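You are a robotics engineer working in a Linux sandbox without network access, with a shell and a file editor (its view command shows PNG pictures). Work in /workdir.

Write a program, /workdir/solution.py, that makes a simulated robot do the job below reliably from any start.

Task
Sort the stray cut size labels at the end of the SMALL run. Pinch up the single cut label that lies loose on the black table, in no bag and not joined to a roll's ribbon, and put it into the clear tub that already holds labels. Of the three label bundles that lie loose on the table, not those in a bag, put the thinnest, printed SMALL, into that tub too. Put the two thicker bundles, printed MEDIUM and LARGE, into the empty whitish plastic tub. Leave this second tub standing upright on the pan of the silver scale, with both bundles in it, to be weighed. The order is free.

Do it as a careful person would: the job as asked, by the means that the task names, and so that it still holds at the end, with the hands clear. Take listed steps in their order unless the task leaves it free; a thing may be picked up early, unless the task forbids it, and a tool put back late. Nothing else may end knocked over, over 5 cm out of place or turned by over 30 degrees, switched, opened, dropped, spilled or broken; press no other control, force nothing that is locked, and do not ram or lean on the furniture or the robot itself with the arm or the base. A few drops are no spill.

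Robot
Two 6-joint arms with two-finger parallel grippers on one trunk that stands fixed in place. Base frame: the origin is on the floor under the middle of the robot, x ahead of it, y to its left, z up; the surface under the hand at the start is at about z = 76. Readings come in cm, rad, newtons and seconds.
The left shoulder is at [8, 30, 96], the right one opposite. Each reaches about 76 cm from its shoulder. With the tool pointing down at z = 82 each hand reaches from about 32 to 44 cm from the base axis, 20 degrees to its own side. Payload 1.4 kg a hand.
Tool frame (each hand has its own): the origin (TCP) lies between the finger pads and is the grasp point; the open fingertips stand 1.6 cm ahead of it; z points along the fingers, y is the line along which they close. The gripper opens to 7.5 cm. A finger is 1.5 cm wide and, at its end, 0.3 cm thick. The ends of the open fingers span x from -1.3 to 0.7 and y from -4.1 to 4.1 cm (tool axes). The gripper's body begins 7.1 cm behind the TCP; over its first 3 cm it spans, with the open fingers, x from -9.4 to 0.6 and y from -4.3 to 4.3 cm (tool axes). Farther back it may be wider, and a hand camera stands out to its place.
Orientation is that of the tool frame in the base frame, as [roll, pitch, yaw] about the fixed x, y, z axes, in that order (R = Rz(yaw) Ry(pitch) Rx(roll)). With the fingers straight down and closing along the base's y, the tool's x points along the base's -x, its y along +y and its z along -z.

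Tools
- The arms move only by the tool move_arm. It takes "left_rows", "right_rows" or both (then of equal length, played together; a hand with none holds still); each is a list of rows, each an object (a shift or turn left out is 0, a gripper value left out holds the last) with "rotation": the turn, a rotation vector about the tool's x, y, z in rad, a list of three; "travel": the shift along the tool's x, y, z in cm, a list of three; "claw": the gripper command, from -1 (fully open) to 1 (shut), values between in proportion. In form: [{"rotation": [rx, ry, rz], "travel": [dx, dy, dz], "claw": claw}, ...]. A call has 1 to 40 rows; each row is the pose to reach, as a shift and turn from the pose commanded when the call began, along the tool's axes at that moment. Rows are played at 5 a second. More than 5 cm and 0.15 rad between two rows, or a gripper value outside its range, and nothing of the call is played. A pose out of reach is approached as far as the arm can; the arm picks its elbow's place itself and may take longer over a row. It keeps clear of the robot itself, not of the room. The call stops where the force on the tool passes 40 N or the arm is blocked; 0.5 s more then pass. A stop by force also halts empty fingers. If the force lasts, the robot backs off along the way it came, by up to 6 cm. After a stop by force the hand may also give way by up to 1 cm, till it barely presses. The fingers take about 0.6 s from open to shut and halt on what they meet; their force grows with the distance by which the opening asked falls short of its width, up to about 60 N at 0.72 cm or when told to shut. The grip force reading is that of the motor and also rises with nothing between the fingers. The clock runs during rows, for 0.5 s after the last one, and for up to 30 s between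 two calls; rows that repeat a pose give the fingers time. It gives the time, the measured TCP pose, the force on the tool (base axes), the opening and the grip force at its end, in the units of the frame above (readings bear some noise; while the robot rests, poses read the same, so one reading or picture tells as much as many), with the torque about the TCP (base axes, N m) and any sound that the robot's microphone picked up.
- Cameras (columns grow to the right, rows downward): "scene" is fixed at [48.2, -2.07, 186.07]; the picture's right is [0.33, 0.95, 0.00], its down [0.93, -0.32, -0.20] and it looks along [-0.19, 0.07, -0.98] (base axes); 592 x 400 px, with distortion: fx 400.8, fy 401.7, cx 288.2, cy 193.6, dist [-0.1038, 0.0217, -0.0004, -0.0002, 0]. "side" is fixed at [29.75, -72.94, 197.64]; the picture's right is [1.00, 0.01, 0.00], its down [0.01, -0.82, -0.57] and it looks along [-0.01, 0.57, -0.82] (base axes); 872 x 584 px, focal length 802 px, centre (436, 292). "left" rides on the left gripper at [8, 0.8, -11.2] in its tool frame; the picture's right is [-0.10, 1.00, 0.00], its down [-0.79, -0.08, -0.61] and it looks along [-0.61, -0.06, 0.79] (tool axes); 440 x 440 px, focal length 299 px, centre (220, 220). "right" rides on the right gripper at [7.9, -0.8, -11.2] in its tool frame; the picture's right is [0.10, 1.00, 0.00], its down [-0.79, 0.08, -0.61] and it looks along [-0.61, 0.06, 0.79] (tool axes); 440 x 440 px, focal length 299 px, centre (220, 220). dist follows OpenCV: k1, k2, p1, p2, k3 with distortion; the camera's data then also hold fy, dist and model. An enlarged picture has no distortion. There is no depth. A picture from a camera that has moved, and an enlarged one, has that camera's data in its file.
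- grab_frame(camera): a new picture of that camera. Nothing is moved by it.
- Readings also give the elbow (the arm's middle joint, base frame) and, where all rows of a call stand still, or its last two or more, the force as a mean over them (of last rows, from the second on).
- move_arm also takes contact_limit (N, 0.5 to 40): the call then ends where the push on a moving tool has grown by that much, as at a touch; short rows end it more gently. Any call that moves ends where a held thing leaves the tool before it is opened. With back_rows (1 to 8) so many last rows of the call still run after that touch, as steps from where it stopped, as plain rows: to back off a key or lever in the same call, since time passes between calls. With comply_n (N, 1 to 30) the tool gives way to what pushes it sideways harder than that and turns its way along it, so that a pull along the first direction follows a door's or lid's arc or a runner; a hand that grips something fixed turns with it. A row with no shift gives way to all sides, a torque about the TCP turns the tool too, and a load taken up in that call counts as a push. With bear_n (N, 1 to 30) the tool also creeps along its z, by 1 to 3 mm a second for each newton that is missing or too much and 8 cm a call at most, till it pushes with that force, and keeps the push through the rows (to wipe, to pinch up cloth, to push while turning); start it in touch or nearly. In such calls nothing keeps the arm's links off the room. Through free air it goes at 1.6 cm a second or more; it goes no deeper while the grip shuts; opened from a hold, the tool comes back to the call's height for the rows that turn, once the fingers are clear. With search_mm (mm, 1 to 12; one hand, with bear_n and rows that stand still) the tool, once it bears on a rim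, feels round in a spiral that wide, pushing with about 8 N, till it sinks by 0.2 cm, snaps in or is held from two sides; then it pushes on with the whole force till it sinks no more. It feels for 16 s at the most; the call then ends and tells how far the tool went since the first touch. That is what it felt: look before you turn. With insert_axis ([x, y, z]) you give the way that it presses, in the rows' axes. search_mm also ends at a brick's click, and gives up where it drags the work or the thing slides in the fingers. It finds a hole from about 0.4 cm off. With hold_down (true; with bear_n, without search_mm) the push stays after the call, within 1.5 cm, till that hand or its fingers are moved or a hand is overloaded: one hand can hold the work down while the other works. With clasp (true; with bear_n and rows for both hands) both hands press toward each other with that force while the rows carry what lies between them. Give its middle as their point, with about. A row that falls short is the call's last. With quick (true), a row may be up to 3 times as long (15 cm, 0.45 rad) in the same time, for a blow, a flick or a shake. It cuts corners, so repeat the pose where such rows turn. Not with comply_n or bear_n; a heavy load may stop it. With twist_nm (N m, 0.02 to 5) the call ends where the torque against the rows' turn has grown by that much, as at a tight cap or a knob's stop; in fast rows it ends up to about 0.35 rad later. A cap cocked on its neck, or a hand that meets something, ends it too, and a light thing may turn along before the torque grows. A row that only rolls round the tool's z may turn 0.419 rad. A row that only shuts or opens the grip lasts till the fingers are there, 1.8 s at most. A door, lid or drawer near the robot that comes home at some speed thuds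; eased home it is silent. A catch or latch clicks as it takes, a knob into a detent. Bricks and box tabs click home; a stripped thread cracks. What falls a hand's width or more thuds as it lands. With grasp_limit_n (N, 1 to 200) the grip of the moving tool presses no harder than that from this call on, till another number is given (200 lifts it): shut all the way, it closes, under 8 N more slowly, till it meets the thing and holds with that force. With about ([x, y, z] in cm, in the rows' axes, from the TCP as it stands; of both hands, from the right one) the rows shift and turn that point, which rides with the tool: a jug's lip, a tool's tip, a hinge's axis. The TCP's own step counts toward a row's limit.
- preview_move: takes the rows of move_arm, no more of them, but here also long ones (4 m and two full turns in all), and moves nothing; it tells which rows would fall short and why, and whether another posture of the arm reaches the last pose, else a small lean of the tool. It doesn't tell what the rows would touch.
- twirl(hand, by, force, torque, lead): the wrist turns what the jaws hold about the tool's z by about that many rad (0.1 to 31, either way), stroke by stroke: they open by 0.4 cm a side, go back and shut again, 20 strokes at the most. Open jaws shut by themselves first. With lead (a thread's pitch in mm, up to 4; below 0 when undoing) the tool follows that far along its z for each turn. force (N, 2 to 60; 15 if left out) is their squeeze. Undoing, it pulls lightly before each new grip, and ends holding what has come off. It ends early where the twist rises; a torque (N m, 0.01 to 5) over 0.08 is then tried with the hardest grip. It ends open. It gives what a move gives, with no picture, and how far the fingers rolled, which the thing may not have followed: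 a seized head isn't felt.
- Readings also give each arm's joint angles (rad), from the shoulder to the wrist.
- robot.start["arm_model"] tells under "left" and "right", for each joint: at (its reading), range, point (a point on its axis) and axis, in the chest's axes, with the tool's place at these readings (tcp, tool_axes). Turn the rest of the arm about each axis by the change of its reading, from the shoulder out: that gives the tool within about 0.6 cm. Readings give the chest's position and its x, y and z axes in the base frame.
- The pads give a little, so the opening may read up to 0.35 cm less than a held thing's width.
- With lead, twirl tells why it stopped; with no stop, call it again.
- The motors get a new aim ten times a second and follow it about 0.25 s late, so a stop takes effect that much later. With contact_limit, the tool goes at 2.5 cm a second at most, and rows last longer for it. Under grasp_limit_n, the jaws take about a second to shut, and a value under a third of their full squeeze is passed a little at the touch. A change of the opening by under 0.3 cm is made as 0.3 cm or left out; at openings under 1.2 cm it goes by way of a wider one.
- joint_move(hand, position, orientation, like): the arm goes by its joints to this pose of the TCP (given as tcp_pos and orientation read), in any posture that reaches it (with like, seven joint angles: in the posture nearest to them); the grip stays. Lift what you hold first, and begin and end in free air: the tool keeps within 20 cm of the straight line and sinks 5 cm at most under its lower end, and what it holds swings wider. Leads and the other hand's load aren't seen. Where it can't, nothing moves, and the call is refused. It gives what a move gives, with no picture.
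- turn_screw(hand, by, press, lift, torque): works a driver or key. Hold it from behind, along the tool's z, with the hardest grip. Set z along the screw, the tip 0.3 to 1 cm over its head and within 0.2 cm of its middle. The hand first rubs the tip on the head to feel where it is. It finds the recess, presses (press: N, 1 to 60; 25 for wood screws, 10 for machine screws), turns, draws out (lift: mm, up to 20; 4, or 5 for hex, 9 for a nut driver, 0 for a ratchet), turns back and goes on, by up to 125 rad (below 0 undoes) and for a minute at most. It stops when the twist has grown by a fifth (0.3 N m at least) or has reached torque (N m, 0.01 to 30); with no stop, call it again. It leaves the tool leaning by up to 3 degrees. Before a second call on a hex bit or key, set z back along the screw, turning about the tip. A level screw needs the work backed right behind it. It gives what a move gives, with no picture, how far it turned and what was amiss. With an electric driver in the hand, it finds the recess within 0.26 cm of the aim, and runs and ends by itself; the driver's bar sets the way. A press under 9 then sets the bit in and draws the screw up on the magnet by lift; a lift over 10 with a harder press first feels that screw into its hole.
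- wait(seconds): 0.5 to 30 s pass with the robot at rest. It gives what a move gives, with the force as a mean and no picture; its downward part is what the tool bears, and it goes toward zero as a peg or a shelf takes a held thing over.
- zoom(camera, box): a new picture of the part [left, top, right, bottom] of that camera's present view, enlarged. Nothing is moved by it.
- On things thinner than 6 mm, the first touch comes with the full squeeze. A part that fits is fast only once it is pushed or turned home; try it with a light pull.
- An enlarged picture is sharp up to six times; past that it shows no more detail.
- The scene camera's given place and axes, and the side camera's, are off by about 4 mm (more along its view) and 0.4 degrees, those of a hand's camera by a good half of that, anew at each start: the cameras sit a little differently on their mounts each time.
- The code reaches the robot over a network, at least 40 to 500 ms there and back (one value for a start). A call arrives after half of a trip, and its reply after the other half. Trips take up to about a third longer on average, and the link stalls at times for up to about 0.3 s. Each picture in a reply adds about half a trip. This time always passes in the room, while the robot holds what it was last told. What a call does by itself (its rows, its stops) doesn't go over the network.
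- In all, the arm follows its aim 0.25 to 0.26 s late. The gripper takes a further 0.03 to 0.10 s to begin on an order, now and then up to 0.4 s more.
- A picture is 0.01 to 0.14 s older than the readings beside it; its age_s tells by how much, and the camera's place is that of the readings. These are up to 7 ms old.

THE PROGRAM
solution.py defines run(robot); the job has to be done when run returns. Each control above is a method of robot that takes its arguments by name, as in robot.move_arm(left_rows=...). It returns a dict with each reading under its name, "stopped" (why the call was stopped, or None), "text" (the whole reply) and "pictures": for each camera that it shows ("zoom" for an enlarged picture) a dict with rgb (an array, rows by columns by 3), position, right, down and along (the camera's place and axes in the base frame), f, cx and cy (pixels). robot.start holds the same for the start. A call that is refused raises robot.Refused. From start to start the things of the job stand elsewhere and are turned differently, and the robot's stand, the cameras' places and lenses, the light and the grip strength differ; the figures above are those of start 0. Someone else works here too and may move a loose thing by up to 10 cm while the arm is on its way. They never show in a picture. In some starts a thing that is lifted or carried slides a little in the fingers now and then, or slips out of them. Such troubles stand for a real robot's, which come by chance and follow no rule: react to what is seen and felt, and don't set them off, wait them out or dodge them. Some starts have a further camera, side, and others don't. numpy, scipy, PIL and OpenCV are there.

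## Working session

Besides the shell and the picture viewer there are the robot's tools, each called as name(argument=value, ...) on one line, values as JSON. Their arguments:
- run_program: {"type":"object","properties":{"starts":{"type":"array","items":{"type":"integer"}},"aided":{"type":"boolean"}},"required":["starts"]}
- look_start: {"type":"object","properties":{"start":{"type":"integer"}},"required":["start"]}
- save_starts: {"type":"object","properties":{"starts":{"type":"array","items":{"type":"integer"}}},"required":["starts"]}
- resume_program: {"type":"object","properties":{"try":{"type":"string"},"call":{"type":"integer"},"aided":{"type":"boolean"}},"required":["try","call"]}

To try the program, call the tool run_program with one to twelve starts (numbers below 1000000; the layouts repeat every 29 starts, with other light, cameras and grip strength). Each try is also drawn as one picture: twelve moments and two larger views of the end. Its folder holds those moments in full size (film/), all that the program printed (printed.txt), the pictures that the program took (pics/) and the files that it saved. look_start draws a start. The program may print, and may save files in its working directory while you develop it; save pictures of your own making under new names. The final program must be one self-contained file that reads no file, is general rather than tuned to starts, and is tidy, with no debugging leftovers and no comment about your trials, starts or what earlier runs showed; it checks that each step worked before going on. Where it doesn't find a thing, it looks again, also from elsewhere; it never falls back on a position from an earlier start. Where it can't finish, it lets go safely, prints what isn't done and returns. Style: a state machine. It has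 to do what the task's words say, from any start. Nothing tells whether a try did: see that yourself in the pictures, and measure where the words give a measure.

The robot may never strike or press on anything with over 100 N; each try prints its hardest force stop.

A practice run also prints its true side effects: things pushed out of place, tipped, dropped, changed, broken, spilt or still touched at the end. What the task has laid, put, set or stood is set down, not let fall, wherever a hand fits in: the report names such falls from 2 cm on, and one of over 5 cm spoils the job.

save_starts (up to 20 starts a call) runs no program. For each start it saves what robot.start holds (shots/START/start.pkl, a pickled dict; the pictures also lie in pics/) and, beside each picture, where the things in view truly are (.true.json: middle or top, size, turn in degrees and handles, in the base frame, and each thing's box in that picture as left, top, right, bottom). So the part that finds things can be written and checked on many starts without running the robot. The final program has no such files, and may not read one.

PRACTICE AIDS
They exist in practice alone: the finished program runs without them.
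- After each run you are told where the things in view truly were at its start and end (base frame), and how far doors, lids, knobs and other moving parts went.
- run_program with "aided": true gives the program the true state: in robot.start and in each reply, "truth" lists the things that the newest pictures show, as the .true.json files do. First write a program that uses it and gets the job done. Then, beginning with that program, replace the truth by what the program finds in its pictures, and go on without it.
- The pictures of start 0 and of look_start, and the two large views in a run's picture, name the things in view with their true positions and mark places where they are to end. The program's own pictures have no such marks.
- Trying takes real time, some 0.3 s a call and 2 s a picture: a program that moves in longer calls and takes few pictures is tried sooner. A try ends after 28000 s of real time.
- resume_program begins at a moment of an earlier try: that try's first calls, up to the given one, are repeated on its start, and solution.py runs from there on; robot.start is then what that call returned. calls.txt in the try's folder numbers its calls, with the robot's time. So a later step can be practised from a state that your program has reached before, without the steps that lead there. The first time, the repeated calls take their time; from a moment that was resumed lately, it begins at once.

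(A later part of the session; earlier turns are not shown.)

```bash
cd /workdir; cat src/p5*; cat src/p6*
```

```text
from p4_plan import *  # BUILD: drop


class Scene:
    """Where the things stand, as the fixed scene camera sees them."""

    CENTRE, SIZE = (47.0, 0.0), (70.0, 110.0)

    def __init__(self, robot):
        self.robot = robot
        self.view = None
        self.label_tub = self.spare_tub = self.scale = self.roll = None
        self.stacks = {}

    def look(self):
        self.view = View(self.robot.grab_frame(camera="scene")["pictures"]["scene"])

    def zoom(self, point, times):
        size = np.array(self.view.grey.shape[::-1])
        corner = np.clip(self.view.project(point) - size / times / 2, 0, size - size / times)
        box = [int(value) for value in (*corner, *(corner + size / times))]
        return View(self.robot.zoom(camera="scene", box=box)["pictures"]["zoom"])

    def survey(self):
        self.look()
        self.find_scale()
        self.find_tubs()
        roll = search_outline(self.view, [Roll(self.CENTRE)], self.CENTRE, self.SIZE)[0]
        self.roll = roll if roll.match > 0.6 else self.roll
        self.find_stacks()

    def find_scale(self):
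        if self.scale:
            scale = copy.deepcopy(self.scale)
            fit(self.view, scale, 0.5)
            if scale.support > 0.5 and scale.distance(self.scale) < 0.4:
                return
        models = [Scale(self.CENTRE, yaw) for yaw in np.radians(np.arange(0, 180, 3))]
        for scale in search_outline(self.view, models, self.CENTRE, self.SIZE, 3, 0.35):
            view = self.zoom(scale.top, 2.5)
            fit(view, scale, 1.0)
            contrast = face_display(view, scale)
            print("  scale", scale.pan.round(1), round(scale.match, 2), round(scale.support, 2), np.round(contrast))  # BUILD: drop
            if scale.support > 0.45 and max(contrast) > 25:
                self.scale = scale
                return

    def on_scale(self, tub):
        return self.scale is not None and np.linalg.norm(tub.xy - self.scale.pan[:2]) < 6

    def find_tubs(self):
        tubs = []
        for tub in search_outline(self.view, [Tub(self.CENTRE)], self.CENTRE, self.SIZE, 4):
            if self.on_scale(tub):
                tub.pose[4] = self.scale.top[2]
            view = self.zoom(tub.top, 3.5)
            fit(view, tub, 1.0)
            print("  tub", tub.top.round(1), round(tub.match, 2), round(tub.support, 2), round(clutter(view, tub), 1))  # BUILD: drop
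            if tub.support > 0.6:
                tubs.append((clutter(view, tub), tub))
            if len(tubs) == 2:
                break
        if self.label_tub:
            for _, tub in tubs:
                if tub.distance(self.label_tub) < tub.distance(self.spare_tub):
                    self.label_tub = tub
                else:
                    self.spare_tub = tub
        elif len(tubs) == 2:
            self.spare_tub, self.label_tub = (tub for _, tub in sorted(tubs, key=lambda pair: pair[0]))

    def find_stacks(self):
        found = []
        for guess in search_stacks(self.view, Stack(self.CENTRE, 0, 1.5), (40, 0), (50, 104), 10, 0.25):
            if guess.match < 0.5 or dark_surround(self.view, guess) < 0.3:
                continue
            view = self.zoom(guess.top, 5)
            stack = search_stacks(view, guess, guess.xy, 11)[0]
            fit(view, stack, 0.6)
            words = read_word(view, stack)
            word = max(words, key=words.get)
            name = word if band_redness(view, stack) > 0.08 else "label"
            stack.pose[3] = THICKNESS.get(name, LABEL_THICKNESS)
            fit(view, stack, 0.8)
            dark = dark_surround(view, stack)
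            print("  stack", name, stack.xy.round(1), "m %.2f %.2f s %.2f" % (guess.match, stack.match, stack.support), word, np.round(list(words.values()), 2), "red %.2f dark %.2f" % (band_redness(view, stack), dark))  # BUILD: drop
            if words[word] > 0.55 and dark > (0.7 if name == "label" else 0.4) and stack.support > 0.6:
                found.append((words[word] + dark + stack.support, name, stack))
        self.stacks = {name: stack for _, name, stack in sorted(found, key=lambda entry: entry[0])}

    def obstacles(self, besides):
        things = [self.label_tub, self.spare_tub, self.scale, self.roll, *self.stacks.values()]
        return [thing for thing in things if thing is not None and thing is not besides and thing.height > 0.5]
from p5_scene import *  # BUILD: drop
import time  # BUILD: drop


class Job:
    """The state machine. Each state is a method that returns the next state."""

    def __init__(self, robot):
        self.robot = robot
        self.scene = Scene(robot)
        self.arms = [Arm(robot, "left"), Arm(robot, "right")]
        self.todo = ["label", "LARGE", "MEDIUM", "tub", "SMALL"]
        self.failed = []
        self.tries = Counter()
        self.arm = None
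        self.calibrated = set()
        self.load = None
        self.held_width = None
        self.fill = 0.0

    item = property(lambda self: self.todo[0])

    @property
    def tub(self):
        return self.scene.label_tub if self.item in ("label", "SMALL") else self.scene.spare_tub

    def run(self):
        state = self.survey
        while state:
            print(state.__name__, self.todo[:1], self.arm and self.arm.reply["clock"], round(time.process_time()))  # BUILD: drop
            try:
                state = state()
            except Setback as setback:
                print(f"{self.item}: {setback}")
                state = self.recover

    def holding(self):
        return self.held_width is not None and self.arm.opening > 0.4 * self.held_width

    def survey(self):
        for arm in self.arms:
            arm.park()
        self.scene.survey()
        if not self.todo:
            return None
        self.tries[self.item] += 1
        if self.tries[self.item] > 3:
            self.failed.append(self.todo.pop(0))
            return self.survey
        self.arm = min(self.arms, key=lambda arm: np.linalg.norm(arm.kinematics.points[0] - self.tub.top))
        if self.arm.name not in self.calibrated:
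            self.sight_tub(attitude(self.arm.kinematics.azimuth(self.tub.top), 0.45))
            self.calibrated.add(self.arm.name)
        if self.item == "tub":
            return self.lift_tub
        if self.item not in self.scene.stacks:
            raise Setback("not found")
        return self.pinch_label if self.item == "label" else self.grasp_bundle

    def recover(self):
        if self.held_width is not None and self.holding():
            self.tries[self.item] += 1
            if self.tries[self.item] > 4:
                return None
            self.arm.park()
            self.scene.survey()
            return self.deposit
        self.held_width = None
        self.arm.rise()
        self.arm.grip(FULL_OPENING)
        return self.survey

    def sight_tub(self, axes):
        """Looks at the tub's rim from before and above it. Returns the tub as this arm sees it."""
        arm, tub = self.arm, self.tub
        behind = np.append(axes[:2, 0] / np.linalg.norm(axes[:2, 0]), 0)
        arm.travel(tub.top + 5 * behind + 8 * UP, axes)
        return self.track_tub(tub, 2.5)

    def track_tub(self, tub, tolerance):
        view = self.arm.look()
        seen = search_outline(view, [tub], tub.xy, 22)[0] if tolerance > 1.5 else copy.deepcopy(tub)
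        good = self.arm.refine(view, seen, 0.8, 0.45)
        print("  rim", seen.xy.round(2), round(seen.match, 2), round(seen.support, 2), np.degrees(self.arm.error[:3]).round(1), self.arm.error[3].round(2), self.arm.tip().round(1))  # BUILD: drop
        if not good or seen.distance(tub) > tolerance:
            raise Setback("the tub is not where it was")
        return seen

    def track_stack(self, stack, tolerance):
        view = self.arm.look()
        yaws = stack.yaw + np.radians(np.arange(-12, 13, 4))
        seen = search_stacks(view, stack, stack.xy, 13, yaws=yaws)[0]
        good = seen.match > 0.55 and self.arm.refine(view, seen, 0.5, 0.55)
        print("  see", seen.pose[:3].round(2), round(seen.match, 2), round(seen.support, 2), np.degrees(self.arm.error[:3]).round(1), self.arm.error[3].round(2), self.arm.tip().round(1))  # BUILD: drop
        if not good or seen.distance(stack) > tolerance:
            raise Setback("it is not where it was")
        return seen

    def close_in(self):
        """Brings the open fingers to just over the item, looking at each step. Returns it and the grasp."""
        arm, stack = self.arm, self.scene.stacks[self.item]
        _, grasp = plan_grasp(arm, stack, self.scene.obstacles(stack))
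        print("  grasp", grasp and np.round(grasp, 2))  # BUILD: drop
        if grasp is None:
            raise Setback("the hand cannot get at it")
        position, axes, _ = grasp_pose(stack, grasp)
        arm.travel(backed_off(position, axes, TRAVEL_HEIGHT - position[2]), axes)
        arm.grip(grasp.opening)
        stack = self.track_stack(stack, 2.8)
        for above, within in ((4.5, 0.6), (1.0, 0.25)):
            position, axes, cover = grasp_pose(stack, grasp)
            arm.go(backed_off(position, axes, max(cover, 0) + above), axes, pace=2.0, within=within)
            stack = self.track_stack(stack, 1.5)
        return stack, grasp

    def pinch_label(self):
        """Sets the fingertips on the table beside the label and closes them till it arches and folds."""
        arm = self.arm
        label, grasp = self.close_in()
        position, axes, _ = grasp_pose(label, grasp)
        arm.go(position + 0.7 * UP - 0.2 * heading(label.yaw), axes, pace=1.5, within=0.2)
        arm.play([{}] * 8, bear_n=8)
        print("  bear", arm.tip().round(2), arm.reading("ft_force"))  # BUILD: drop
        for _ in range(4):
            steps = np.arange(arm.opening - 0.31, 1.2, -0.31)
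            if len(steps) == 0 or not arm.play([{"claw": claw(step)} for step in steps], bear_n=8):
                break
        arm.grip(0)
        position, axes = arm.pose()
        arm.move(position + 5 * UP, axes, pace=1.0)
        print("  pinched", arm.opening); arm.look()  # BUILD: drop
        if arm.opening < 0.06:
            raise Setback("the pinch missed it")
        self.held_width = 0.14
        self.load = box_outline((-3.1, 2.5), (-0.6, 0.6), (-0.3, 1.6))
        return self.deposit

    def grasp_bundle(self):
        arm = self.arm
        stack, grasp = self.close_in()
        position, axes, _ = grasp_pose(stack, grasp)
        if arm.feel(position, axes) > 0.8:
            raise Setback("the fingers met something")
        arm.grip(0)
        print("  gripped", arm.opening, arm.tip().round(2)); arm.look()  # BUILD: drop
        if abs(arm.opening - span(stack, grasp.spin)) > 0.6:
            arm.grip(grasp.opening)
            raise Setback("the grip missed it")
        position, axes = arm.pose()
        a, b = stack.length / 2, stack.width / 2
        self.held_width = span(stack, grasp.spin)
        self.load = (stack.place(box_outline((-a, a), (-b, b), (0, 1))) - position) @ axes
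        arm.go(backed_off(position, axes, TRAVEL_HEIGHT - position[2]), axes, pace=2.0)
        return self.deposit

    def deposit(self):
        """Lowers the held item to the tub's floor and lets go of it there."""
        arm, opening = self.arm, max(self.held_width + 0.8, 2.8)
        floor = self.tub.level + 0.3 + (0.4 if self.tub is self.scene.label_tub else self.fill)
        entry = plan_entry(arm, self.tub, floor, self.load, opening, self.scene.obstacles(self.tub))
        if entry is None:
            raise Setback("the hand cannot get into the tub")
        print("  entry", entry.offset.round(1), entry.axes[:, 2].round(2), "low", round((self.tub.top + entry.offset + self.load @ entry.axes.T)[:, 2].min() - floor, 2))  # BUILD: drop
        tub = self.sight_tub(entry.axes)
        hang = -(self.load @ entry.axes.T)[:, 2].min()
        arm.go(tub.top + [*entry.offset[:2], hang + 1.8], entry.axes, within=0.5)
        tub = self.track_tub(tub, 1.5)
        if arm.feel(tub.top + [*entry.offset[:2], -0.5], entry.axes) > 1.2:
            raise Setback("the hand met the rim")
        tub = self.track_tub(tub, 1.0)
        arm.go(tub.top + [*entry.offset[:2], -1.5], entry.axes, within=0.25)
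        if not self.holding():
            raise Setback("it slipped from the fingers")
        short = arm.feel(tub.top + entry.offset, entry.axes)
        print("  down", round(short, 2), arm.tip().round(2), arm.reading("ft_force"), arm.opening); arm.look()  # BUILD: drop
        if short > 2.5:
            raise Setback("the hand was stopped above the tub's floor")
        arm.grip(opening)
        self.held_width = None
        position, axes = arm.pose()
        arm.go(position + 5 * UP, axes, pace=1.0)
        arm.look()  # BUILD: drop
        arm.rise()
        arm.grip(FULL_OPENING)
        if self.tub is self.scene.spare_tub:
            self.fill += THICKNESS[self.item]
        self.todo.pop(0)
        return self.survey

    def lift_tub(self):
        arm, scale = self.arm, self.scene.scale
        goal = Tub(scale.pan, scale.top[2])
        plan = plan_carry(arm, self.tub, goal, self.scene.obstacles(self.tub))
        print("  carry", plan and np.round(plan, 2))  # BUILD: drop
        if plan is None:
            raise Setback("the arm cannot take it to the scale")
        bearing, side, pitch, spin = plan
        position, axes = rim_pose(self.tub, bearing, side, pitch)
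        tub = self.sight_tub(attitude(bearing + side * np.pi / 2, 0.45))
        arm.grip(3.6)
        for above, within in ((5.5, 0.6), (3.6, 0.3)):
            arm.go(rim_pose(tub, bearing, side, pitch)[0] + above * UP, axes, within=within)
            tub = self.track_tub(tub, 1.5)
        if arm.feel(*rim_pose(tub, bearing, side, pitch)) > 0.8:
            raise Setback("the fingers met the rim")
        self.track_tub(tub, 1.0)
        arm.grip(0)
        print("  rim gripped", arm.opening, arm.tip().round(2))  # BUILD: drop
        if not 0.06 < arm.opening < 1.2:
            arm.grip(3.6)
            raise Setback("the grip missed the rim")
        position, axes = arm.pose()
        arm.go(position + 3.8 * UP, axes, pace=1.0, within=0.7)
        arm.look()  # BUILD: drop
        spun = turn(spin * UP)
        position = goal.top + (tub.top - self.tub.top) + spun @ (position - tub.top)
        axes = spun @ axes
        arm.go(position + 2.0 * UP, axes, pace=1.2, within=0.6)
        for _ in range(3):
            arm.go(position + 1.2 * UP, axes, pace=1.0, within=0.3)
            seen = Tub(goal.xy, goal.level + 1.2)
            view = self.scene.zoom(seen.top, 3)
            seen = search_outline(view, [seen], seen.xy, 22)[0]
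            fit(view, seen, 0.8)
            miss = goal.xy - seen.xy
            print("  over pan", miss.round(2), round(seen.support, 2), arm.opening)  # BUILD: drop
            if seen.support < 0.35 or np.linalg.norm(miss) > 4:
                break
            position[:2] += miss
            if np.linalg.norm(miss) < 0.4:
                break
        short = arm.feel(position - 0.7 * UP, axes, 6)
        print("  set", round(short, 2), arm.reading("ft_force"))  # BUILD: drop
        arm.grip(3.0)
        position, axes = arm.pose()
        arm.go(position + 5.5 * UP, axes, pace=1.2, within=1.0)
        self.todo.pop(0)
        return self.survey


def run(robot):
    Job(robot).run()
```

```bash
cd /workdir; cat dev/build.py dev/lay.py dev/t_plan.py dev/rep.py dev/mont.py dev/lib.py; ls runs shots | head -80; cat runs/010_start4/printed.txt; nproc
```

```text
import sys,glob
keep='--dev' in sys.argv
parts=[]
for f in sorted(glob.glob('/workdir/src/p*.py')):
    L=[l for l in open(f).read().split('\n') if not('# BUILD: drop' in l and (not keep or l.startswith('from p')))]
    parts.append('\n'.join(L).strip('\n'))
open('/workdir/solution.py','w').write('\n\n\n'.join(parts)+'\n')
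import sys,time,json,pickle; sys.path.insert(0,'/workdir')
from solution import *
class R: pass
def layout(s):
    r=R(); r.start=pickle.load(open(f'/workdir/shots/{s}/start.pkl','rb'))
    T={}
    for cam in ('scene','side'):
        try: T.update({t['name']:t for t in json.load(open(f'/workdir/shots/{s}/pics/000_{cam}.true.json'))['things']})
        except FileNotFoundError: pass
    g=lambda k:[t for n,t in T.items() if k in n][0]
    lt=Tub(g('label tub')['centre']); sp=Tub(g('spare')['centre']); roll=Roll(lt.xy+[-20.8,18.2]); sc=Scale(np.array(g('scale')['top'][:2])-[0,1.9],np.pi/2)
    B={w:Stack(g(w)['centre'],np.radians(g(w)['yaw']+90),THICKNESS[w]) for w in THICKNESS}
    return {h:Arm(r,h) for h in('left','right')},lt,sp,roll,sc,B
import sys; sys.path.insert(0,'/workdir/dev')
from lay import *
for s in range(29):
    A,lt,sp,roll,sc,B=layout(s); o=[]
    for k in range(3):
        names=[w for w in B if w!='SMALL'] or ['SMALL']; a=A['right' if k==2 else 'left']
        P=[]
        for w in names:
            ob=[lt,roll,sc,*[x for n,x in B.items() if n!=w]]+([sp] if k<2 else [])
            P.append((*plan_grasp(a,B[w],ob),w,ob))
        m,gr,w,ob=max(P,key=lambda x:x[0]); b=B.pop(w)
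        if gr is None: o.append(w+' NONE'); continue
        p,ax,c=grasp_pose(b,gr); gap=room(p+hand_outline(gr.opening)@ax.T,ob); wd=span(b,gr.spin)
        o.append('%s%s %d/%d/%d g%.1f'%(w[0],'*' if wd>5 else '',np.degrees(gr.pitch).round(),np.degrees(gr.roll).round(),gr.shift,gap))
    print(s,*o,sep='|',end='\n' if s%2 else '    ')
import sys,json,pickle,glob,os; sys.path.insert(0,'/workdir'); sys.path.insert(0,'/workdir/dev')
from solution import *
from mont import mont
def pic(f):
    d=json.load(open(f[:-4]+'.json')); d['rgb']=cv2.imread(f)[:,:,::-1].copy(); return d
_S=pickle.load(open('/workdir/shots/0/start.pkl','rb'))
def hview(f,opening=7.5):
    h='left' if 'left' in f else 'right'; d=pic(f); c0=_S['pictures'][h]
    p0=np.array(_S[h+'_tcp_pos']); R0=Rotation.from_euler('xyz',_S[h+'_orientation']).as_matrix()
    C0=np.array([c0['right'],c0['down'],c0['along']]).T; C=np.array([d['right'],d['down'],d['along']]).T
    R=C@C0.T@R0; p=np.array(d['position'])-R@R0.T@(np.array(c0['position'])-p0)
    return View(d,(p,R),opening)
def overlay(v,t,k=2):
    im=cv2.resize(v.rgb[:,:,::-1].astype(np.uint8),None,fx=k,fy=k,interpolation=cv2.INTER_CUBIC)
    e=t.edges(v.position); px=v.project(t.place(e[:,:3]))
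    for q in px: cv2.circle(im,tuple(np.round((q+0.5)*k-0.5).astype(int).clip(-999,9999).tolist()),1,(0,0,255),-1)
    return im
import sys,cv2,numpy as np
def mont(ims,cols,out,labels=None):
    h=max(i.shape[0] for i in ims); w=max(i.shape[1] for i in ims)
    rows=(len(ims)+cols-1)//cols
    M=np.zeros((rows*h,cols*w,3),np.uint8)
    for k,i in enumerate(ims):
        i=i.copy()
        if i.ndim==2: i=cv2.cvtColor(i,cv2.COLOR_GRAY2BGR)
        if labels: cv2.putText(i,str(labels[k]),(4,16),0,0.55,(0,255,255),2)
        M[k//cols*h:k//cols*h+i.shape[0],k%cols*w:k%cols*w+i.shape[1]]=i
    cv2.imwrite(out,M)
if __name__=='__main__':
    cam=sys.argv[1]; cols=int(sys.argv[2]); ss=[int(x) for x in sys.argv[3:]]
    mont([cv2.imread(f'shots/{s}/pics/000_{cam}.png') for s in ss],cols,'v/m.png',ss)
import numpy as np, time, pickle, cv2
from scipy.spatial.transform import Rotation as Rot
D=np.diag([-1.,1,-1])
def rv(v): return Rot.from_rotvec(v).as_matrix()
def lg(R): return Rot.from_matrix(R).as_rotvec()
def down(yaw,pitch=0,roll=0):
    return Rot.from_euler('z',yaw,degrees=True).as_matrix()@Rot.from_euler('y',-pitch,degrees=True).as_matrix()@Rot.from_euler('x',roll,degrees=True).as_matrix()@D
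def pose(r,h): return np.array(r[h+'_tcp_pos']), Rot.from_euler('xyz',r[h+'_orientation']).as_matrix()
def proj(c,P):
    v=np.array(P,float)-c['position']; z=v@c['along']; x=v@c['right']/z; y=v@c['down']/z
    if 'dist' in c:
        k=c['dist']; r2=x*x+y*y; g=1+k[0]*r2+k[1]*r2*r2
        x,y=x*g+2*k[2]*x*y+k[3]*(r2+2*x*x),y*g+k[2]*(r2+2*y*y)+2*k[3]*x*y
    return np.stack([c['cx']+c['f']*x,c['cy']+c.get('fy',c['f'])*y],-1)
class Kin:
    def __init__(s,start,h):
        m=start['arm_model'][h]; s.ix=[0,1,3,4,5,6]; o=np.array(start['chest position'])
        s.at=np.array(m['at'])[s.ix]; s.rng=np.array(m['range'])[s.ix]; s.pt=np.array(m['point'])[s.ix]+o; s.ax=np.array(m['axis'])[s.ix]
        s.tcp=np.array(m['tcp'])+o; s.R=Rot.from_matrix(np.array(m['tool_axes']).T).as_matrix()
    def fk(s,q,jac=False):
        R=np.eye(3); t=np.zeros(3); A=[];P=[]
        for i in range(6):
            A.append(R@s.ax[i]); P.append(R@s.pt[i]+t)
            Ri=cv2.Rodrigues(s.ax[i]*(q[i]-s.at[i]))[0]; t=t+R@(s.pt[i]-Ri@s.pt[i]); R=R@Ri
        p=R@s.tcp+t
        if jac:
            A=np.array(A);P=np.array(P); return p,R@s.R,np.vstack([np.cross(A,p-P).T,20*A.T])
        return p,R@s.R
    def ik(s,p,R,q=None):
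        q=s.at.copy() if q is None else q.copy()
        for _ in range(60):
            p0,R0,J=s.fk(q,True); e=np.r_[p-p0,20*cv2.Rodrigues(R@R0.T)[0].ravel()]
            if np.abs(e).max()<0.01: return q,min((q-s.rng[:,0]).min(),(s.rng[:,1]-q).min(),q[2]-0.4)
            d=J.T@np.linalg.solve(J@J.T+0.5*np.eye(6),e); q+=d*min(1,0.4/np.abs(d).max())
        return q,-9
def rows_to(r,h,p,R,claw=None,n=None):
    p0,R0=pose(r,h); t=R0.T@(np.array(p)-p0); w=lg(R0.T@R)
    n=n or int(max(np.linalg.norm(t)/3,np.linalg.norm(w)/0.12,1))+1
    out=[]
    for i in range(1,n+1):
        d={'travel':(t*i/n).tolist(),'rotation':(w*i/n).tolist()}
        if claw is not None: d['claw']=claw
        out.append(d)
    return out
def brief(r,h):
    p,R=pose(r,h)
    ex=[l for l in r['text'].split('\n') if not any(l.startswith(a) for a in ('clock','left_','right_','chest','left joints','right joints'))]
    return f"t{r['clock']} p{p} z{np.round(R[:,2],3)} y{np.round(R[:,1],3)} F{r[h+'_ft_force']} op{r[h+'_opening']} g{r[h+'_grip_force']} {r['stopped']} {ex}"
def tr(r,key):
    for t in r['truth']:
        if key in t['name']: return t
def go(robot,r,h,p,R,claw=None,fix=1,**kw):
    r=robot.move_arm(**{h+'_rows':rows_to(r,h,p,R,claw)},**kw)
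    for _ in range(fix):
        p0,R0=pose(r,h)
        if r['stopped'] or (np.linalg.norm(p0-p)<0.2 and np.linalg.norm(lg(R0.T@R))<0.02): break
        r=robot.move_arm(**{h+'_rows':rows_to(r,h,p,R,claw,n=2)},**kw)
    return r
def zoomat(robot,P,times,cam='scene'):
    c0=robot.start['pictures'][cam]; H,W=c0['rgb'].shape[:2]; c=proj(c0,P); w,h=W/times,H/times
    l=np.clip(c[0]-w/2,0,W-w); t=np.clip(c[1]-h/2,0,H-h)
    return robot.zoom(camera=cam,box=[int(l),int(t),int(l+w),int(t+h)])['pictures']['zoom']
def which(robot):
    import json
    d=json.load(open('/workdir/dev/fp.json')); p=np.array(robot.start['pictures']['scene']['position'])
    return int(min(d,key=lambda k:np.linalg.norm(p-d[k])))
runs:
003_start4
004_start4
005_start0
005_start19
005_start2
005_start23
006_start0
007_start0
008_start0
008_start1
008_start2
008_start3
008_start4
008_start5
009_start6
009_start7
009_start8
009_start9
010_start4

shots:
0
1
10
11
12
13
14
15
16
17
18
19
2
20
21
22
23
24
25
26
27
28
29
3
30
31
32
33
34
35
36
37
38
39
4
5
6
7
8
9
survey ['label'] None 1
  scale [63.8 22.  77.8] 0.93 1.0 [110.   0.]
  tub [45.7 27.7 87.8] 0.89 1.0 0.2
  tub [ 52.4 -24.   87.8] 0.67 0.93 6.2
  stack MEDIUM [40.5 15.1] m 0.95 0.93 s 1.00 MEDIUM [0.52 0.79 0.33] red 0.37 dark 1.00
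  stack SMALL [33.6  7.6] m 0.94 0.92 s 1.00 SMALL [0.87 0.26 0.3 ] red 0.32 dark 1.00
  stack LARGE [33.  18.7] m 0.92 0.92 s 0.99 LARGE [0.44 0.27 0.85] red 0.34 dark 0.97
  stack label [ 32.6 -24.9] m 0.81 0.79 s 0.99 SMALL [0.87 0.27 0.31] red 0.00 dark 0.89
  stack label [ 35.1 -29.6] m 0.68 0.63 s 0.80 SMALL [0.39 0.35 0.29] red 0.00 dark 0.71
  stack label [22.3  1.1] m 0.65 0.57 s 0.27 MEDIUM [0.06 0.23 0.17] red 0.01 dark 0.47
  stack label [27.1 17.9] m 0.64 0.64 s 0.41 SMALL [0.27 0.18 0.22] red 0.01 dark 0.29
  stack label [ 42.6 -32. ] m 0.64 0.56 s 0.42 SMALL [0.88 0.27 0.27] red 0.01 dark 0.42
  stack label [26.1 44.8] m 0.61 0.63 s 0.38 SMALL [0.37 0.15 0.37] red 0.01 dark 0.47
  rim [ 52.47 -23.81] 0.47 0.72 [ 1.2  2.  -0. ] -0.5 [ 48.1 -24.8  94.3]
pinch_label ['label'] 22.7 4
  grasp [0.  0.  0.  0.  5.6]
  see [ 32.6  -25.13   5.61] 0.87 0.99 [1.1 1.9 0. ] -0.49 [ 33.  -24.9  92.6]
  see [ 32.63 -24.94   5.61] 0.87 1.0 [1.  1.8 0. ] -0.29 [ 32.8 -25.1  81.2]
  see [ 32.62 -24.85   5.61] 0.88 0.99 [1.1 1.8 0. ] -0.19 [ 32.6 -25.   77.1]
  bear [ 32.44 -24.76  75.66] [-2.1, -1.0, 9.1]
   stop right [ 32.1 -25.   75.8] [0.0, -0.4, 1.0] 3.25 stopped in row 7 (right hand): the held thing left the tool; the commanded pose is now the measured one
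   stop right [ 32.1 -25.   75.8] [0.7, -0.4, 1.0] 1.3 stopped in row 6 (right hand): the held thing left the tool; the commanded pose is now the measured one
  pinched 0.16
deposit ['label'] 46.0 5
  entry [ 0.   0.  -8.3] [ 0.43  0.06 -0.9 ] low 0.27
  rim [ 52.48 -23.76] 0.7 0.71 [1. 2. 0.] -0.56 [ 48.1 -24.6  94.9]
  rim [ 52.41 -23.62] 0.7 0.78 [ 0.2  2.3 -0. ] -0.46 [ 53.5 -23.7  91. ]
  rim [ 52.38 -23.51] 0.7 0.81 [ 0.9  2.2 -0. ] -0.58 [ 54.  -23.4  86.4]
  down 0.16 [ 53.29 -23.3   78.09] [0.0, -0.7, 2.8] 0.16
survey ['LARGE'] 70.2 5
  tub [45.7 27.7 87.8] 0.89 1.0 0.2
  tub [ 52.4 -24.   87.8] 0.67 0.92 8.0
  stack MEDIUM [40.5 15.1] m 0.95 0.93 s 1.00 MEDIUM [0.52 0.79 0.33] red 0.37 dark 1.00
  stack SMALL [33.6  7.6] m 0.94 0.92 s 1.00 SMALL [0.87 0.26 0.3 ] red 0.32 dark 1.00
  stack LARGE [33.  18.7] m 0.92 0.92 s 0.99 LARGE [0.44 0.27 0.84] red 0.34 dark 0.97
  stack label [ 35.1 -29.6] m 0.73 0.69 s 0.82 LARGE [0.22 0.23 0.3 ] red 0.01 dark 0.81
  stack label [22.3  0.6] m 0.65 0.57 s 0.28 MEDIUM [0.05 0.23 0.15] red 0.01 dark 0.54
  stack label [27.1 17.9] m 0.64 0.64 s 0.41 SMALL [0.26 0.15 0.21] red 0.01 dark 0.29
  stack label [ 42.6 -32.1] m 0.64 0.56 s 0.44 SMALL [0.88 0.26 0.27] red 0.01 dark 0.43
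  stack label [26.1 44.8] m 0.61 0.63 s 0.38 LARGE [0.07 0.01 0.22] red 0.01 dark 0.47
  rim [46.56 27.23] 0.86 0.7 [ 0.3  0.1 -0. ] 0.08 [41.4 28.1 94.5]
grasp_bundle ['LARGE'] 85.0 8
  grasp [3.14 0.17 0.   0.   6.4 ]
  see [33.16 17.84  2.08] 0.91 0.86 [ 0.2  0.  -0. ] 0.31 [32.2 21.  93.1]
  see [33.27 23.99  2.12] 0.68 0.96 [ 0.2  0.  -0. ] 0.6 [32.6 18.6 84.4]
LARGE: it is not where it was
recover ['LARGE'] 92.8 9
survey ['LARGE'] 96.5 9
  tub [45.7 27.7 87.8] 0.89 1.0 0.2
  tub [ 52.4 -24.   87.8] 0.67 0.91 8.0
  stack MEDIUM [40.5 15.1] m 0.95 0.93 s 1.00 MEDIUM [0.52 0.79 0.33] red 0.37 dark 1.00
  stack LARGE [33.2 27.4] m 0.95 0.94 s 0.99 LARGE [0.43 0.27 0.84] red 0.33 dark 1.00
  stack SMALL [33.6  7.6] m 0.94 0.92 s 1.00 SMALL [0.87 0.26 0.3 ] red 0.32 dark 1.00
  stack label [ 35.1 -29.6] m 0.73 0.69 s 0.82 LARGE [0.21 0.25 0.29] red 0.01 dark 0.81
  stack label [22.3  0.6] m 0.65 0.57 s 0.28 MEDIUM [0.08 0.26 0.2 ] red 0.01 dark 0.56
  stack label [27.1 17.9] m 0.64 0.64 s 0.41 SMALL [0.24 0.17 0.22] red 0.01 dark 0.32
  stack label [ 42.6 -32.1] m 0.64 0.56 s 0.44 SMALL [0.88 0.27 0.27] red 0.01 dark 0.42
  stack label [26.1 44.8] m 0.61 0.63 s 0.38 SMALL [0.41 0.13 0.29] red 0.01 dark 0.47
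grasp_bundle ['LARGE'] 101.9 12
  grasp [3.14 0.17 0.37 0.   5.3 ]
  see [34.11 26.9   2.08] 0.88 1.0 [ 1.5 -0.4 -0. ] 0.82 [27.2 27.1 93.4]
  see [34.02 26.81  2.08] 0.81 0.99 [ 1.9 -0.6 -0. ] 0.78 [32.1 26.8 83.1]
  see [33.99 26.69  2.07] 0.69 0.99 [ 2.1 -0.7 -0. ] 0.77 [33.4 26.6 79.6]
   stop left [33.7 26.8 77.9] [-1.7, 1.1, 0.8] 5.3 stopped in row 3 (left hand): the force on the tool changed by as much as was asked; the commanded pose now li
   stop left [33.9 26.8 77.8] [0.5, -0.7, 3.1] 5.3 stopped in row 2 (left hand): the force on the tool changed by as much as was asked; the commanded pose now li
LARGE: the fingers met something
recover ['LARGE'] 125.6 13
survey ['LARGE'] 129.6 13
  tub [45.7 27.7 87.8] 0.89 1.0 0.2
  tub [ 52.4 -24.   87.8] 0.67 0.92 8.0
  stack MEDIUM [40.5 15.1] m 0.95 0.93 s 1.00 MEDIUM [0.52 0.8  0.33] red 0.38 dark 1.00
  stack LARGE [33.2 27.4] m 0.95 0.94 s 0.99 LARGE [0.43 0.27 0.84] red 0.33 dark 1.00
  stack SMALL [33.6  7.6] m 0.94 0.92 s 1.00 SMALL [0.87 0.26 0.31] red 0.32 dark 1.00
  stack label [ 35.1 -29.6] m 0.73 0.69 s 0.82 LARGE [0.12 0.22 0.33] red 0.01 dark 0.81
  stack label [22.3  0.7] m 0.65 0.57 s 0.28 MEDIUM [0.07 0.27 0.19] red 0.01 dark 0.54
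  stack label [27.1 17.9] m 0.64 0.64 s 0.41 SMALL [0.26 0.17 0.21] red 0.01 dark 0.33
  stack label [ 42.6 -32. ] m 0.64 0.56 s 0.42 SMALL [0.88 0.27 0.27] red 0.01 dark 0.43
  stack label [26.1 44.8] m 0.61 0.63 s 0.38 LARGE [0.   0.   0.23] red 0.01 dark 0.47
grasp_bundle ['LARGE'] 135.0 17
  grasp [3.14 0.17 0.37 0.   5.3 ]
  see [34.37 27.15  2.07] 0.88 1.0 [ 2.6 -0.9  0. ] 0.85 [27.1 27.1 93.3]
  see [34.09 26.87  2.07] 0.8 1.0 [ 2.6 -1.1  0. ] 0.83 [32.2 27.1 83.3]
  see [34.01 26.68  2.07] 0.68 0.93 [ 2.6 -1.   0. ] 0.81 [33.4 26.8 79.4]
   stop left [33.7 26.8 77.9] [0.1, 0.0, 0.0] 5.3 stopped in row 3 (left hand): the force on the tool changed by as much as was asked; the commanded pose now li
   stop left [33.7 26.8 77.9] [2.7, -3.2, 0.1] 5.3 stopped in row 2 (left hand): the force on the tool changed by as much as was asked; the commanded pose now li
LARGE: the fingers met something
recover ['LARGE'] 158.5 17
survey ['LARGE'] 162.6 17
  tub [45.7 27.7 87.8] 0.89 1.0 0.2
  tub [ 52.4 -24.   87.8] 0.67 0.91 8.0
  stack MEDIUM [40.5 15.1] m 0.95 0.93 s 1.00 MEDIUM [0.52 0.8  0.33] red 0.38 dark 1.00
  stack LARGE [33.2 27.4] m 0.95 0.94 s 0.99 LARGE [0.43 0.27 0.84] red 0.33 dark 1.00
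  stack SMALL [33.6  7.6] m 0.94 0.92 s 1.00 SMALL [0.87 0.26 0.31] red 0.32 dark 1.00
  stack label [ 35.1 -29.6] m 0.73 0.69 s 0.82 LARGE [0.22 0.23 0.26] red 0.01 dark 0.81
  stack label [22.3  0.7] m 0.65 0.57 s 0.28 MEDIUM [0.03 0.33 0.18] red 0.01 dark 0.53
  stack label [26.2 17.9] m 0.64 0.64 s 0.41 SMALL [0.25 0.18 0.21] red 0.01 dark 0.31
  stack label [ 42.6 -32. ] m 0.64 0.56 s 0.43 SMALL [0.88 0.27 0.27] red 0.01 dark 0.40
  stack label [26.1 44.8] m 0.61 0.63 s 0.38 SMALL [0.44 0.15 0.3 ] red 0.01 dark 0.47
survey ['MEDIUM'] 168.0 21
  tub [45.7 27.7 87.8] 0.89 1.0 0.2
  tub [ 52.4 -24.   87.8] 0.67 0.9 8.0
  stack MEDIUM [40.5 15.1] m 0.95 0.93 s 1.00 MEDIUM [0.52 0.79 0.33] red 0.38 dark 1.00
  stack LARGE [33.2 27.4] m 0.95 0.94 s 0.99 LARGE [0.43 0.27 0.84] red 0.34 dark 1.00
  stack SMALL [33.6  7.6] m 0.94 0.92 s 1.00 SMALL [0.87 0.26 0.3 ] red 0.32 dark 1.00
  stack label [ 35.1 -29.6] m 0.73 0.69 s 0.82 LARGE [0.13 0.25 0.29] red 0.01 dark 0.81
  stack label [22.3  0.7] m 0.65 0.57 s 0.28 MEDIUM [0.11 0.3  0.18] red 0.01 dark 0.53
  stack label [26.2 17.9] m 0.64 0.64 s 0.41 SMALL [0.25 0.18 0.22] red 0.01 dark 0.31
  stack label [ 42.6 -32. ] m 0.64 0.56 s 0.42 SMALL [0.88 0.27 0.27] red 0.01 dark 0.40
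  stack label [26.1 44.8] m 0.61 0.63 s 0.38 LARGE [0.02 0.03 0.21] red 0.01 dark 0.47
grasp_bundle ['MEDIUM'] 168.0 24
  grasp [ 3.14 -0.17  0.    0.    6.4 ]
  see [40.62 14.76  0.8 ] 0.95 1.0 [ 1.6 -0.7  0. ] 0.72 [38.8 13.5 92.9]
  see [40.42 14.72  0.81] 0.94 1.0 [ 1.4 -0.6  0. ] 0.81 [40.  13.7 83.4]
  see [40.29 14.66  0.81] 0.93 1.0 [ 1.3 -0.6  0. ] 0.84 [40.1 14.5 79.3]
  gripped 3.41 [40.61 14.69 76.84]
deposit ['MEDIUM'] 206.1 25
  entry [ 0.5 -0.  -7.9] [ 0.48 -0.03 -0.87] low 0.01
  rim [46.57 27.38] 0.67 0.65 [ 0.4  0.2 -0. ] 0.01 [41.7 27.6 94.1]
  rim [46.54 27.31] 0.67 0.76 [0.2 0.2 0. ] 0.07 [47.7 27.5 92.2]
  rim [46.54 27.25] 0.67 0.7 [0.2 0.1 0. ] 0.05 [48.6 27.3 86.5]
  down 0.09 [48.12 27.15 78.65] [-3.4, 1.2, 3.4] 3.41
survey ['tub'] 232.3 26
  tub [46.4 27.6 87.8] 0.89 1.0 4.7
  tub [ 52.4 -24.   87.8] 0.67 0.9 8.0
  stack LARGE [33.2 27.4] m 0.95 0.94 s 0.99 LARGE [0.43 0.27 0.84] red 0.33 dark 1.00
  stack SMALL [33.6  7.6] m 0.94 0.92 s 1.00 SMALL [0.87 0.26 0.3 ] red 0.34 dark 1.00
  stack label [ 35.1 -29.6] m 0.73 0.69 s 0.82 LARGE [0.13 0.27 0.31] red 0.01 dark 0.81
  stack label [22.3  0.7] m 0.65 0.57 s 0.28 MEDIUM [0.01 0.3  0.19] red 0.01 dark 0.54
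  stack label [27.1 17.9] m 0.64 0.64 s 0.41 SMALL [0.26 0.18 0.21] red 0.01 dark 0.32
  stack label [ 42.6 -32. ] m 0.64 0.56 s 0.43 SMALL [0.88 0.27 0.27] red 0.01 dark 0.42
  stack label [26.1 44.8] m 0.61 0.63 s 0.38 LARGE [0.01 0.02 0.23] red 0.01 dark 0.47
lift_tub ['tub'] 235.8 29
  carry [3.93 1.   0.45 0.  ]
  rim [46.85 27.11] 0.82 0.63 [ 1.3  1.  -0. ] 0.33 [43.1 31.  94.8]
  rim [47.16 26.67] 0.82 0.6 [0.8 1.  0. ] 0.3 [43.1 21.6 90.7]
  rim [47.2  26.65] 0.82 0.58 [ 0.7  0.8 -0. ] 0.28 [43.  21.1 88.9]
  rim [47.33 26.48] 0.82 0.44 [ 0.7  0.8 -0. ] 0.28 [43.  21.1 85.1]
tub: the tub is not where it was
recover ['tub'] 258.9 30
survey ['tub'] 262.8 30
  tub [46.4 27.6 87.8] 0.89 1.0 4.7
  tub [ 52.4 -24.   87.8] 0.67 0.9 8.0
  stack LARGE [33.2 27.4] m 0.95 0.94 s 0.99 LARGE [0.43 0.27 0.84] red 0.33 dark 1.00
  stack SMALL [33.6  7.6] m 0.94 0.92 s 1.00 SMALL [0.87 0.26 0.31] red 0.34 dark 1.00
  stack label [ 35.1 -29.6] m 0.73 0.69 s 0.82 LARGE [0.1  0.23 0.27] red 0.01 dark 0.81
  stack label [22.3  1.1] m 0.65 0.57 s 0.27 MEDIUM [0.13 0.25 0.18] red 0.01 dark 0.49
  stack label [26.2 17.9] m 0.64 0.64 s 0.41 SMALL [0.24 0.18 0.21] red 0.01 dark 0.31
  stack label [ 42.6 -32.1] m 0.64 0.56 s 0.43 SMALL [0.88 0.26 0.27] red 0.01 dark 0.40
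  stack label [26.1 44.8] m 0.61 0.63 s 0.38 SMALL [0.37 0.19 0.32] red 0.01 dark 0.47
lift_tub ['tub'] 267.8 34
  carry [3.93 1.   0.45 0.  ]
  rim [46.83 27.08] 0.81 0.63 [ 1.3  1.1 -0. ] 0.36 [43.4 31.3 94.6]
  rim [47.13 26.73] 0.81 0.6 [ 0.9  1.  -0. ] 0.22 [43.1 21.6 90.5]
  rim [47.17 26.71] 0.81 0.55 [ 0.7  0.7 -0.1] 0.21 [42.9 21.2 88.6]
  rim [47.19 26.68] 0.81 0.48 [ 0.7  0.5 -0.1] 0.19 [43.2 21.1 85.6]
  rim gripped 0.39 [43.17 21.1  85.52]
  over pan [-0.76  1.08] 0.64 0.39
  over pan [-0.19  0.17] 0.64 0.39
   stop left [59.4 16.7 88.1] [-4.3, 0.1, -2.1] 0.39 stopped in row 2 (left hand): the force on the tool changed by as much as was asked; the commanded pose now li
   stop left [59.2 16.7 87.9] [-6.5, 1.6, -1.3] 0.39 stopped in row 2 (left hand): the force on the tool changed by as much as was asked; the commanded pose now li
  set 1.3 [-6.5, 1.6, -1.3]
survey ['SMALL'] 314.3 35
  tub [62.9 22.7 89.6] 0.82 0.98 3.9
  tub [ 52.4 -24.   87.8] 0.67 0.92 8.0
  stack LARGE [33.2 27.4] m 0.94 0.94 s 0.98 LARGE [0.43 0.27 0.83] red 0.33 dark 1.00
  stack SMALL [33.6  7.6] m 0.94 0.92 s 1.00 SMALL [0.87 0.26 0.31] red 0.34 dark 1.00
  stack label [ 35.1 -29.6] m 0.73 0.69 s 0.82 LARGE [0.14 0.22 0.36] red 0.01 dark 0.81
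  stack label [22.3  1.1] m 0.65 0.57 s 0.27 MEDIUM [0.13 0.33 0.21] red 0.01 dark 0.49
  stack label [27.1 17.9] m 0.64 0.64 s 0.41 SMALL [0.24 0.19 0.21] red 0.01 dark 0.32
  stack label [ 42.6 -32. ] m 0.64 0.56 s 0.40 SMALL [0.88 0.26 0.27] red 0.01 dark 0.40
  stack label [26.1 44.8] m 0.61 0.63 s 0.38 LARGE [0.1  0.05 0.25] red 0.01 dark 0.47
  stack label [27. 38.] m 0.61 0.60 s 0.39 LARGE [0.23 0.26 0.29] red 0.09 dark 0.31
grasp_bundle ['SMALL'] 74.2 37
  grasp [0.  0.  0.  0.  6.4]
  see [33.67  8.65  6.05] 0.93 1.0 [ 0.9  2.  -0. ] 0.0 [33.9  7.4 93.7]
  see [33.57  8.74  6.06] 0.94 1.0 [ 0.7  1.9 -0. ] 0.04 [33.6  8.8 82.3]
  see [33.54  8.73  6.06] 0.93 1.0 [ 0.6  1.9 -0. ] 0.03 [33.6  8.8 78.8]
   stop right [33.4  8.6 78.1] [0.3, -0.7, -0.4] 6.34 stopped in row 2 (right hand): the force on the tool changed by as much as was asked; the commanded pose now l
   stop right [33.4  8.6 78.2] [0.4, 1.0, 0.7] 6.34 stopped in row 2 (right hand): the force on the tool changed by as much as was asked; the commanded pose now l
SMALL: the fingers met something
recover ['SMALL'] 341.2 38
survey ['SMALL'] 344.8 38
  tub [62.9 22.7 89.6] 0.82 0.97 4.0
  tub [ 52.4 -24.   87.8] 0.67 0.91 8.0
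  stack LARGE [33.2 27.4] m 0.94 0.94 s 0.98 LARGE [0.43 0.27 0.83] red 0.33 dark 1.00
  stack SMALL [33.6  7.6] m 0.94 0.92 s 1.00 SMALL [0.87 0.26 0.3 ] red 0.34 dark 1.00
  stack label [ 35.1 -29.6] m 0.73 0.68 s 0.82 LARGE [0.29 0.28 0.31] red 0.00 dark 0.81
  stack label [22.3  0.7] m 0.65 0.57 s 0.28 MEDIUM [0.02 0.27 0.17] red 0.00 dark 0.53
  stack label [27.1 17.9] m 0.64 0.64 s 0.41 SMALL [0.26 0.19 0.21] red 0.01 dark 0.32
  stack label [ 42.6 -32. ] m 0.63 0.56 s 0.42 SMALL [0.88 0.26 0.27] red 0.01 dark 0.40
  stack label [26.1 44.8] m 0.61 0.63 s 0.38 LARGE [0.05 0.05 0.21] red 0.01 dark 0.47
  stack label [27. 38.] m 0.60 0.60 s 0.39 LARGE [0.23 0.26 0.29] red 0.08 dark 0.31
grasp_bundle ['SMALL'] 350.2 41
  grasp [0.  0.  0.  0.  6.4]
  see [33.82  8.71  6.06] 0.96 1.0 [ 0.8  1.4 -0. ] 0.1 [34.4  7.  93.3]
  see [33.6   8.76  6.06] 0.95 1.0 [ 0.6  1.4 -0. ] 0.07 [33.8  8.8 82.6]
  see [33.52  8.78  6.06] 0.92 1.0 [ 0.6  1.5 -0. ] 0.05 [33.6  8.9 78.6]
  gripped 3.41 [33.5   8.89 76.19]
deposit ['SMALL'] 376.8 41
  entry [ 0.5  0.1 -7.9] [ 0.48  0.06 -0.87] low 0.38
  rim [ 52.58 -23.94] 0.58 0.68 [ 0.2  1.2 -0. ] -0.64 [ 48.5 -24.2  93.9]
  rim [ 52.45 -23.84] 0.58 0.75 [ 0.1  1.9 -0. ] -0.48 [ 54.2 -23.8  91.3]
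  rim [ 52.39 -23.72] 0.58 0.65 [ 0.9  2.2 -0. ] -0.59 [ 54.1 -23.7  86.5]
  down 0.05 [ 53.83 -23.53  78.58] [0.7, -0.4, 1.9] 3.41
survey [] 401.9 42
  tub [62.9 22.7 89.6] 0.82 0.97 3.9
  tub [ 52.4 -24.   87.8] 0.68 0.95 10.6
  stack LARGE [33.2 27.4] m 0.94 0.94 s 0.98 LARGE [0.43 0.28 0.82] red 0.33 dark 1.00
  stack label [ 35.1 -29.6] m 0.73 0.69 s 0.82 SMALL [0.32 0.27 0.31] red 0.01 dark 0.81
  stack label [22.3  0.6] m 0.66 0.57 s 0.28 MEDIUM [0.01 0.29 0.18] red 0.01 dark 0.56
  stack label [26.2 17.9] m 0.64 0.64 s 0.42 SMALL [0.26 0.19 0.21] red 0.01 dark 0.31
  stack label [ 42.6 -32. ] m 0.64 0.56 s 0.42 SMALL [0.88 0.27 0.27] red 0.01 dark 0.40
  stack label [26.1 44.8] m 0.61 0.63 s 0.38 LARGE [0.03 0.02 0.21] red 0.01 dark 0.47
  stack label [27. 38.] m 0.61 0.60 s 0.38 LARGE [0.23 0.27 0.29] red 0.08 dark 0.31
2
```

View /workdir/runs/010_start4/film.png

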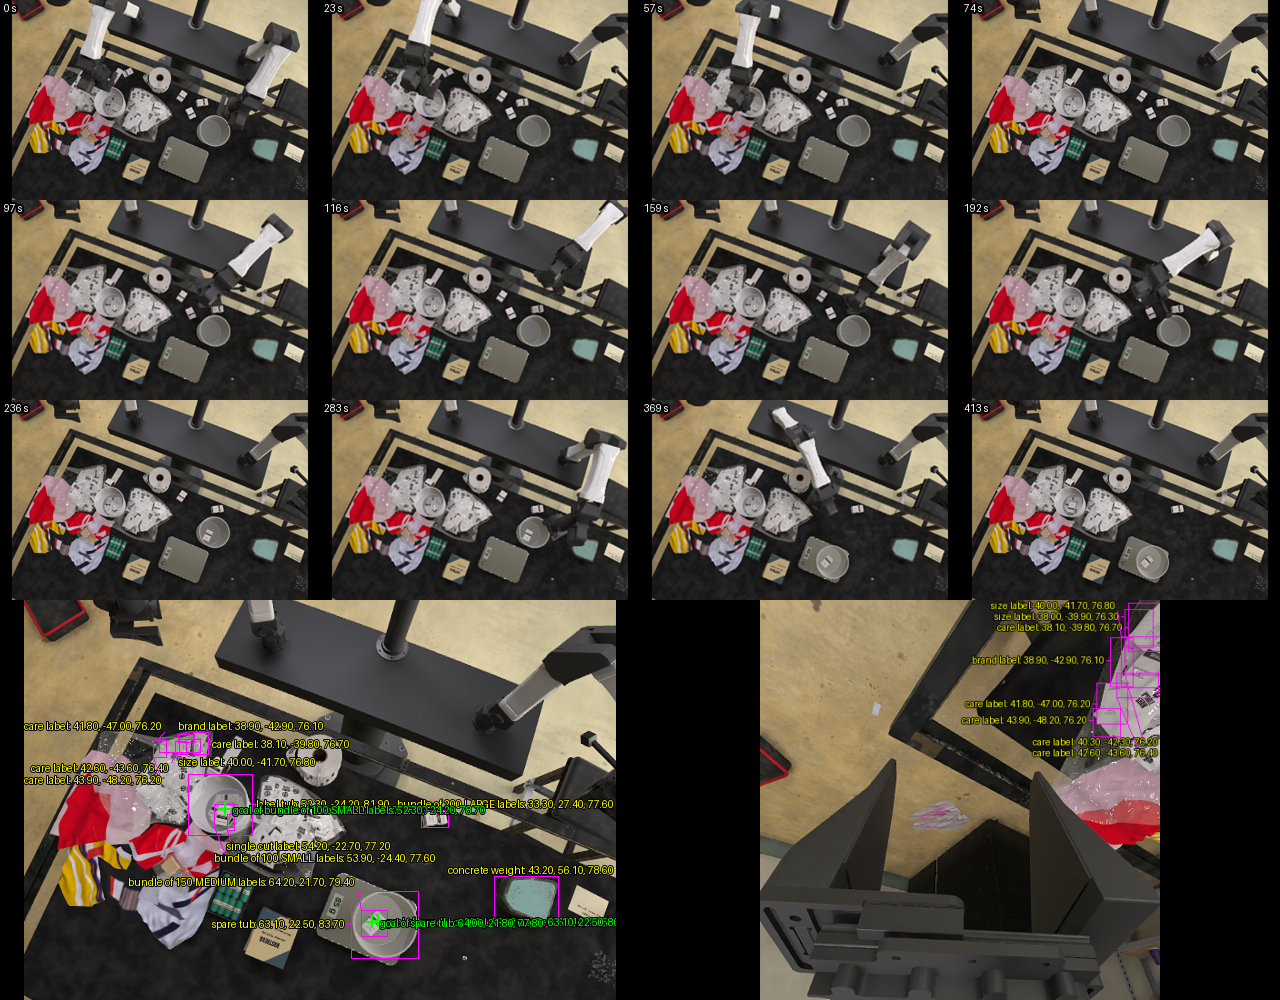

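```bash
cd /workdir; ls runs/010_start4/pics | grep -E 'left|right' | grep png | tr '\n' ' '; grep -n "grab_frame\|left" runs/010_start4/calls.txt | head -5; cat runs/010_start4/pics/$(ls runs/010_start4/pics | grep -E 'left.json' | tail -1)
```

```text
000_left.png 000_right.png 022_right.png 025_right.png 028_right.png 030_right.png 039_right.png 044_right.png 046_right.png 049_right.png 053_right.png 056_right.png 076_left.png 080_left.png 082_left.png 103_left.png 105_left.png 108_left.png 130_left.png 132_left.png 134_left.png 167_left.png 169_left.png 171_left.png 175_left.png 179_left.png 182_left.png 184_left.png 187_left.png 191_left.png 207_left.png 210_left.png 213_left.png 215_left.png 231_left.png 235_left.png 239_left.png 241_left.png 245_left.png 273_right.png 275_right.png 278_right.png 297_right.png 299_right.png 302_right.png 305_right.png 309_right.png 312_right.png 314_right.png 318_right.png 321_right.png 5:5 9.9 s grab_frame
19:19 22.9 s grab_frame
22:22 27.8 s grab_frame
24:24 30.7 s grab_frame
26:26 32.7 s grab_frame
{"position": [33.87, 30.55, 96.74], "right": [0.7608, 0.6407, 0.1037], "down": [0.2101, -0.3944, 0.8946], "along": [0.6141, -0.6587, -0.4346], "f": 299.1, "cx": 220.0, "cy": 220.0, "age_s": 0.044}
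```

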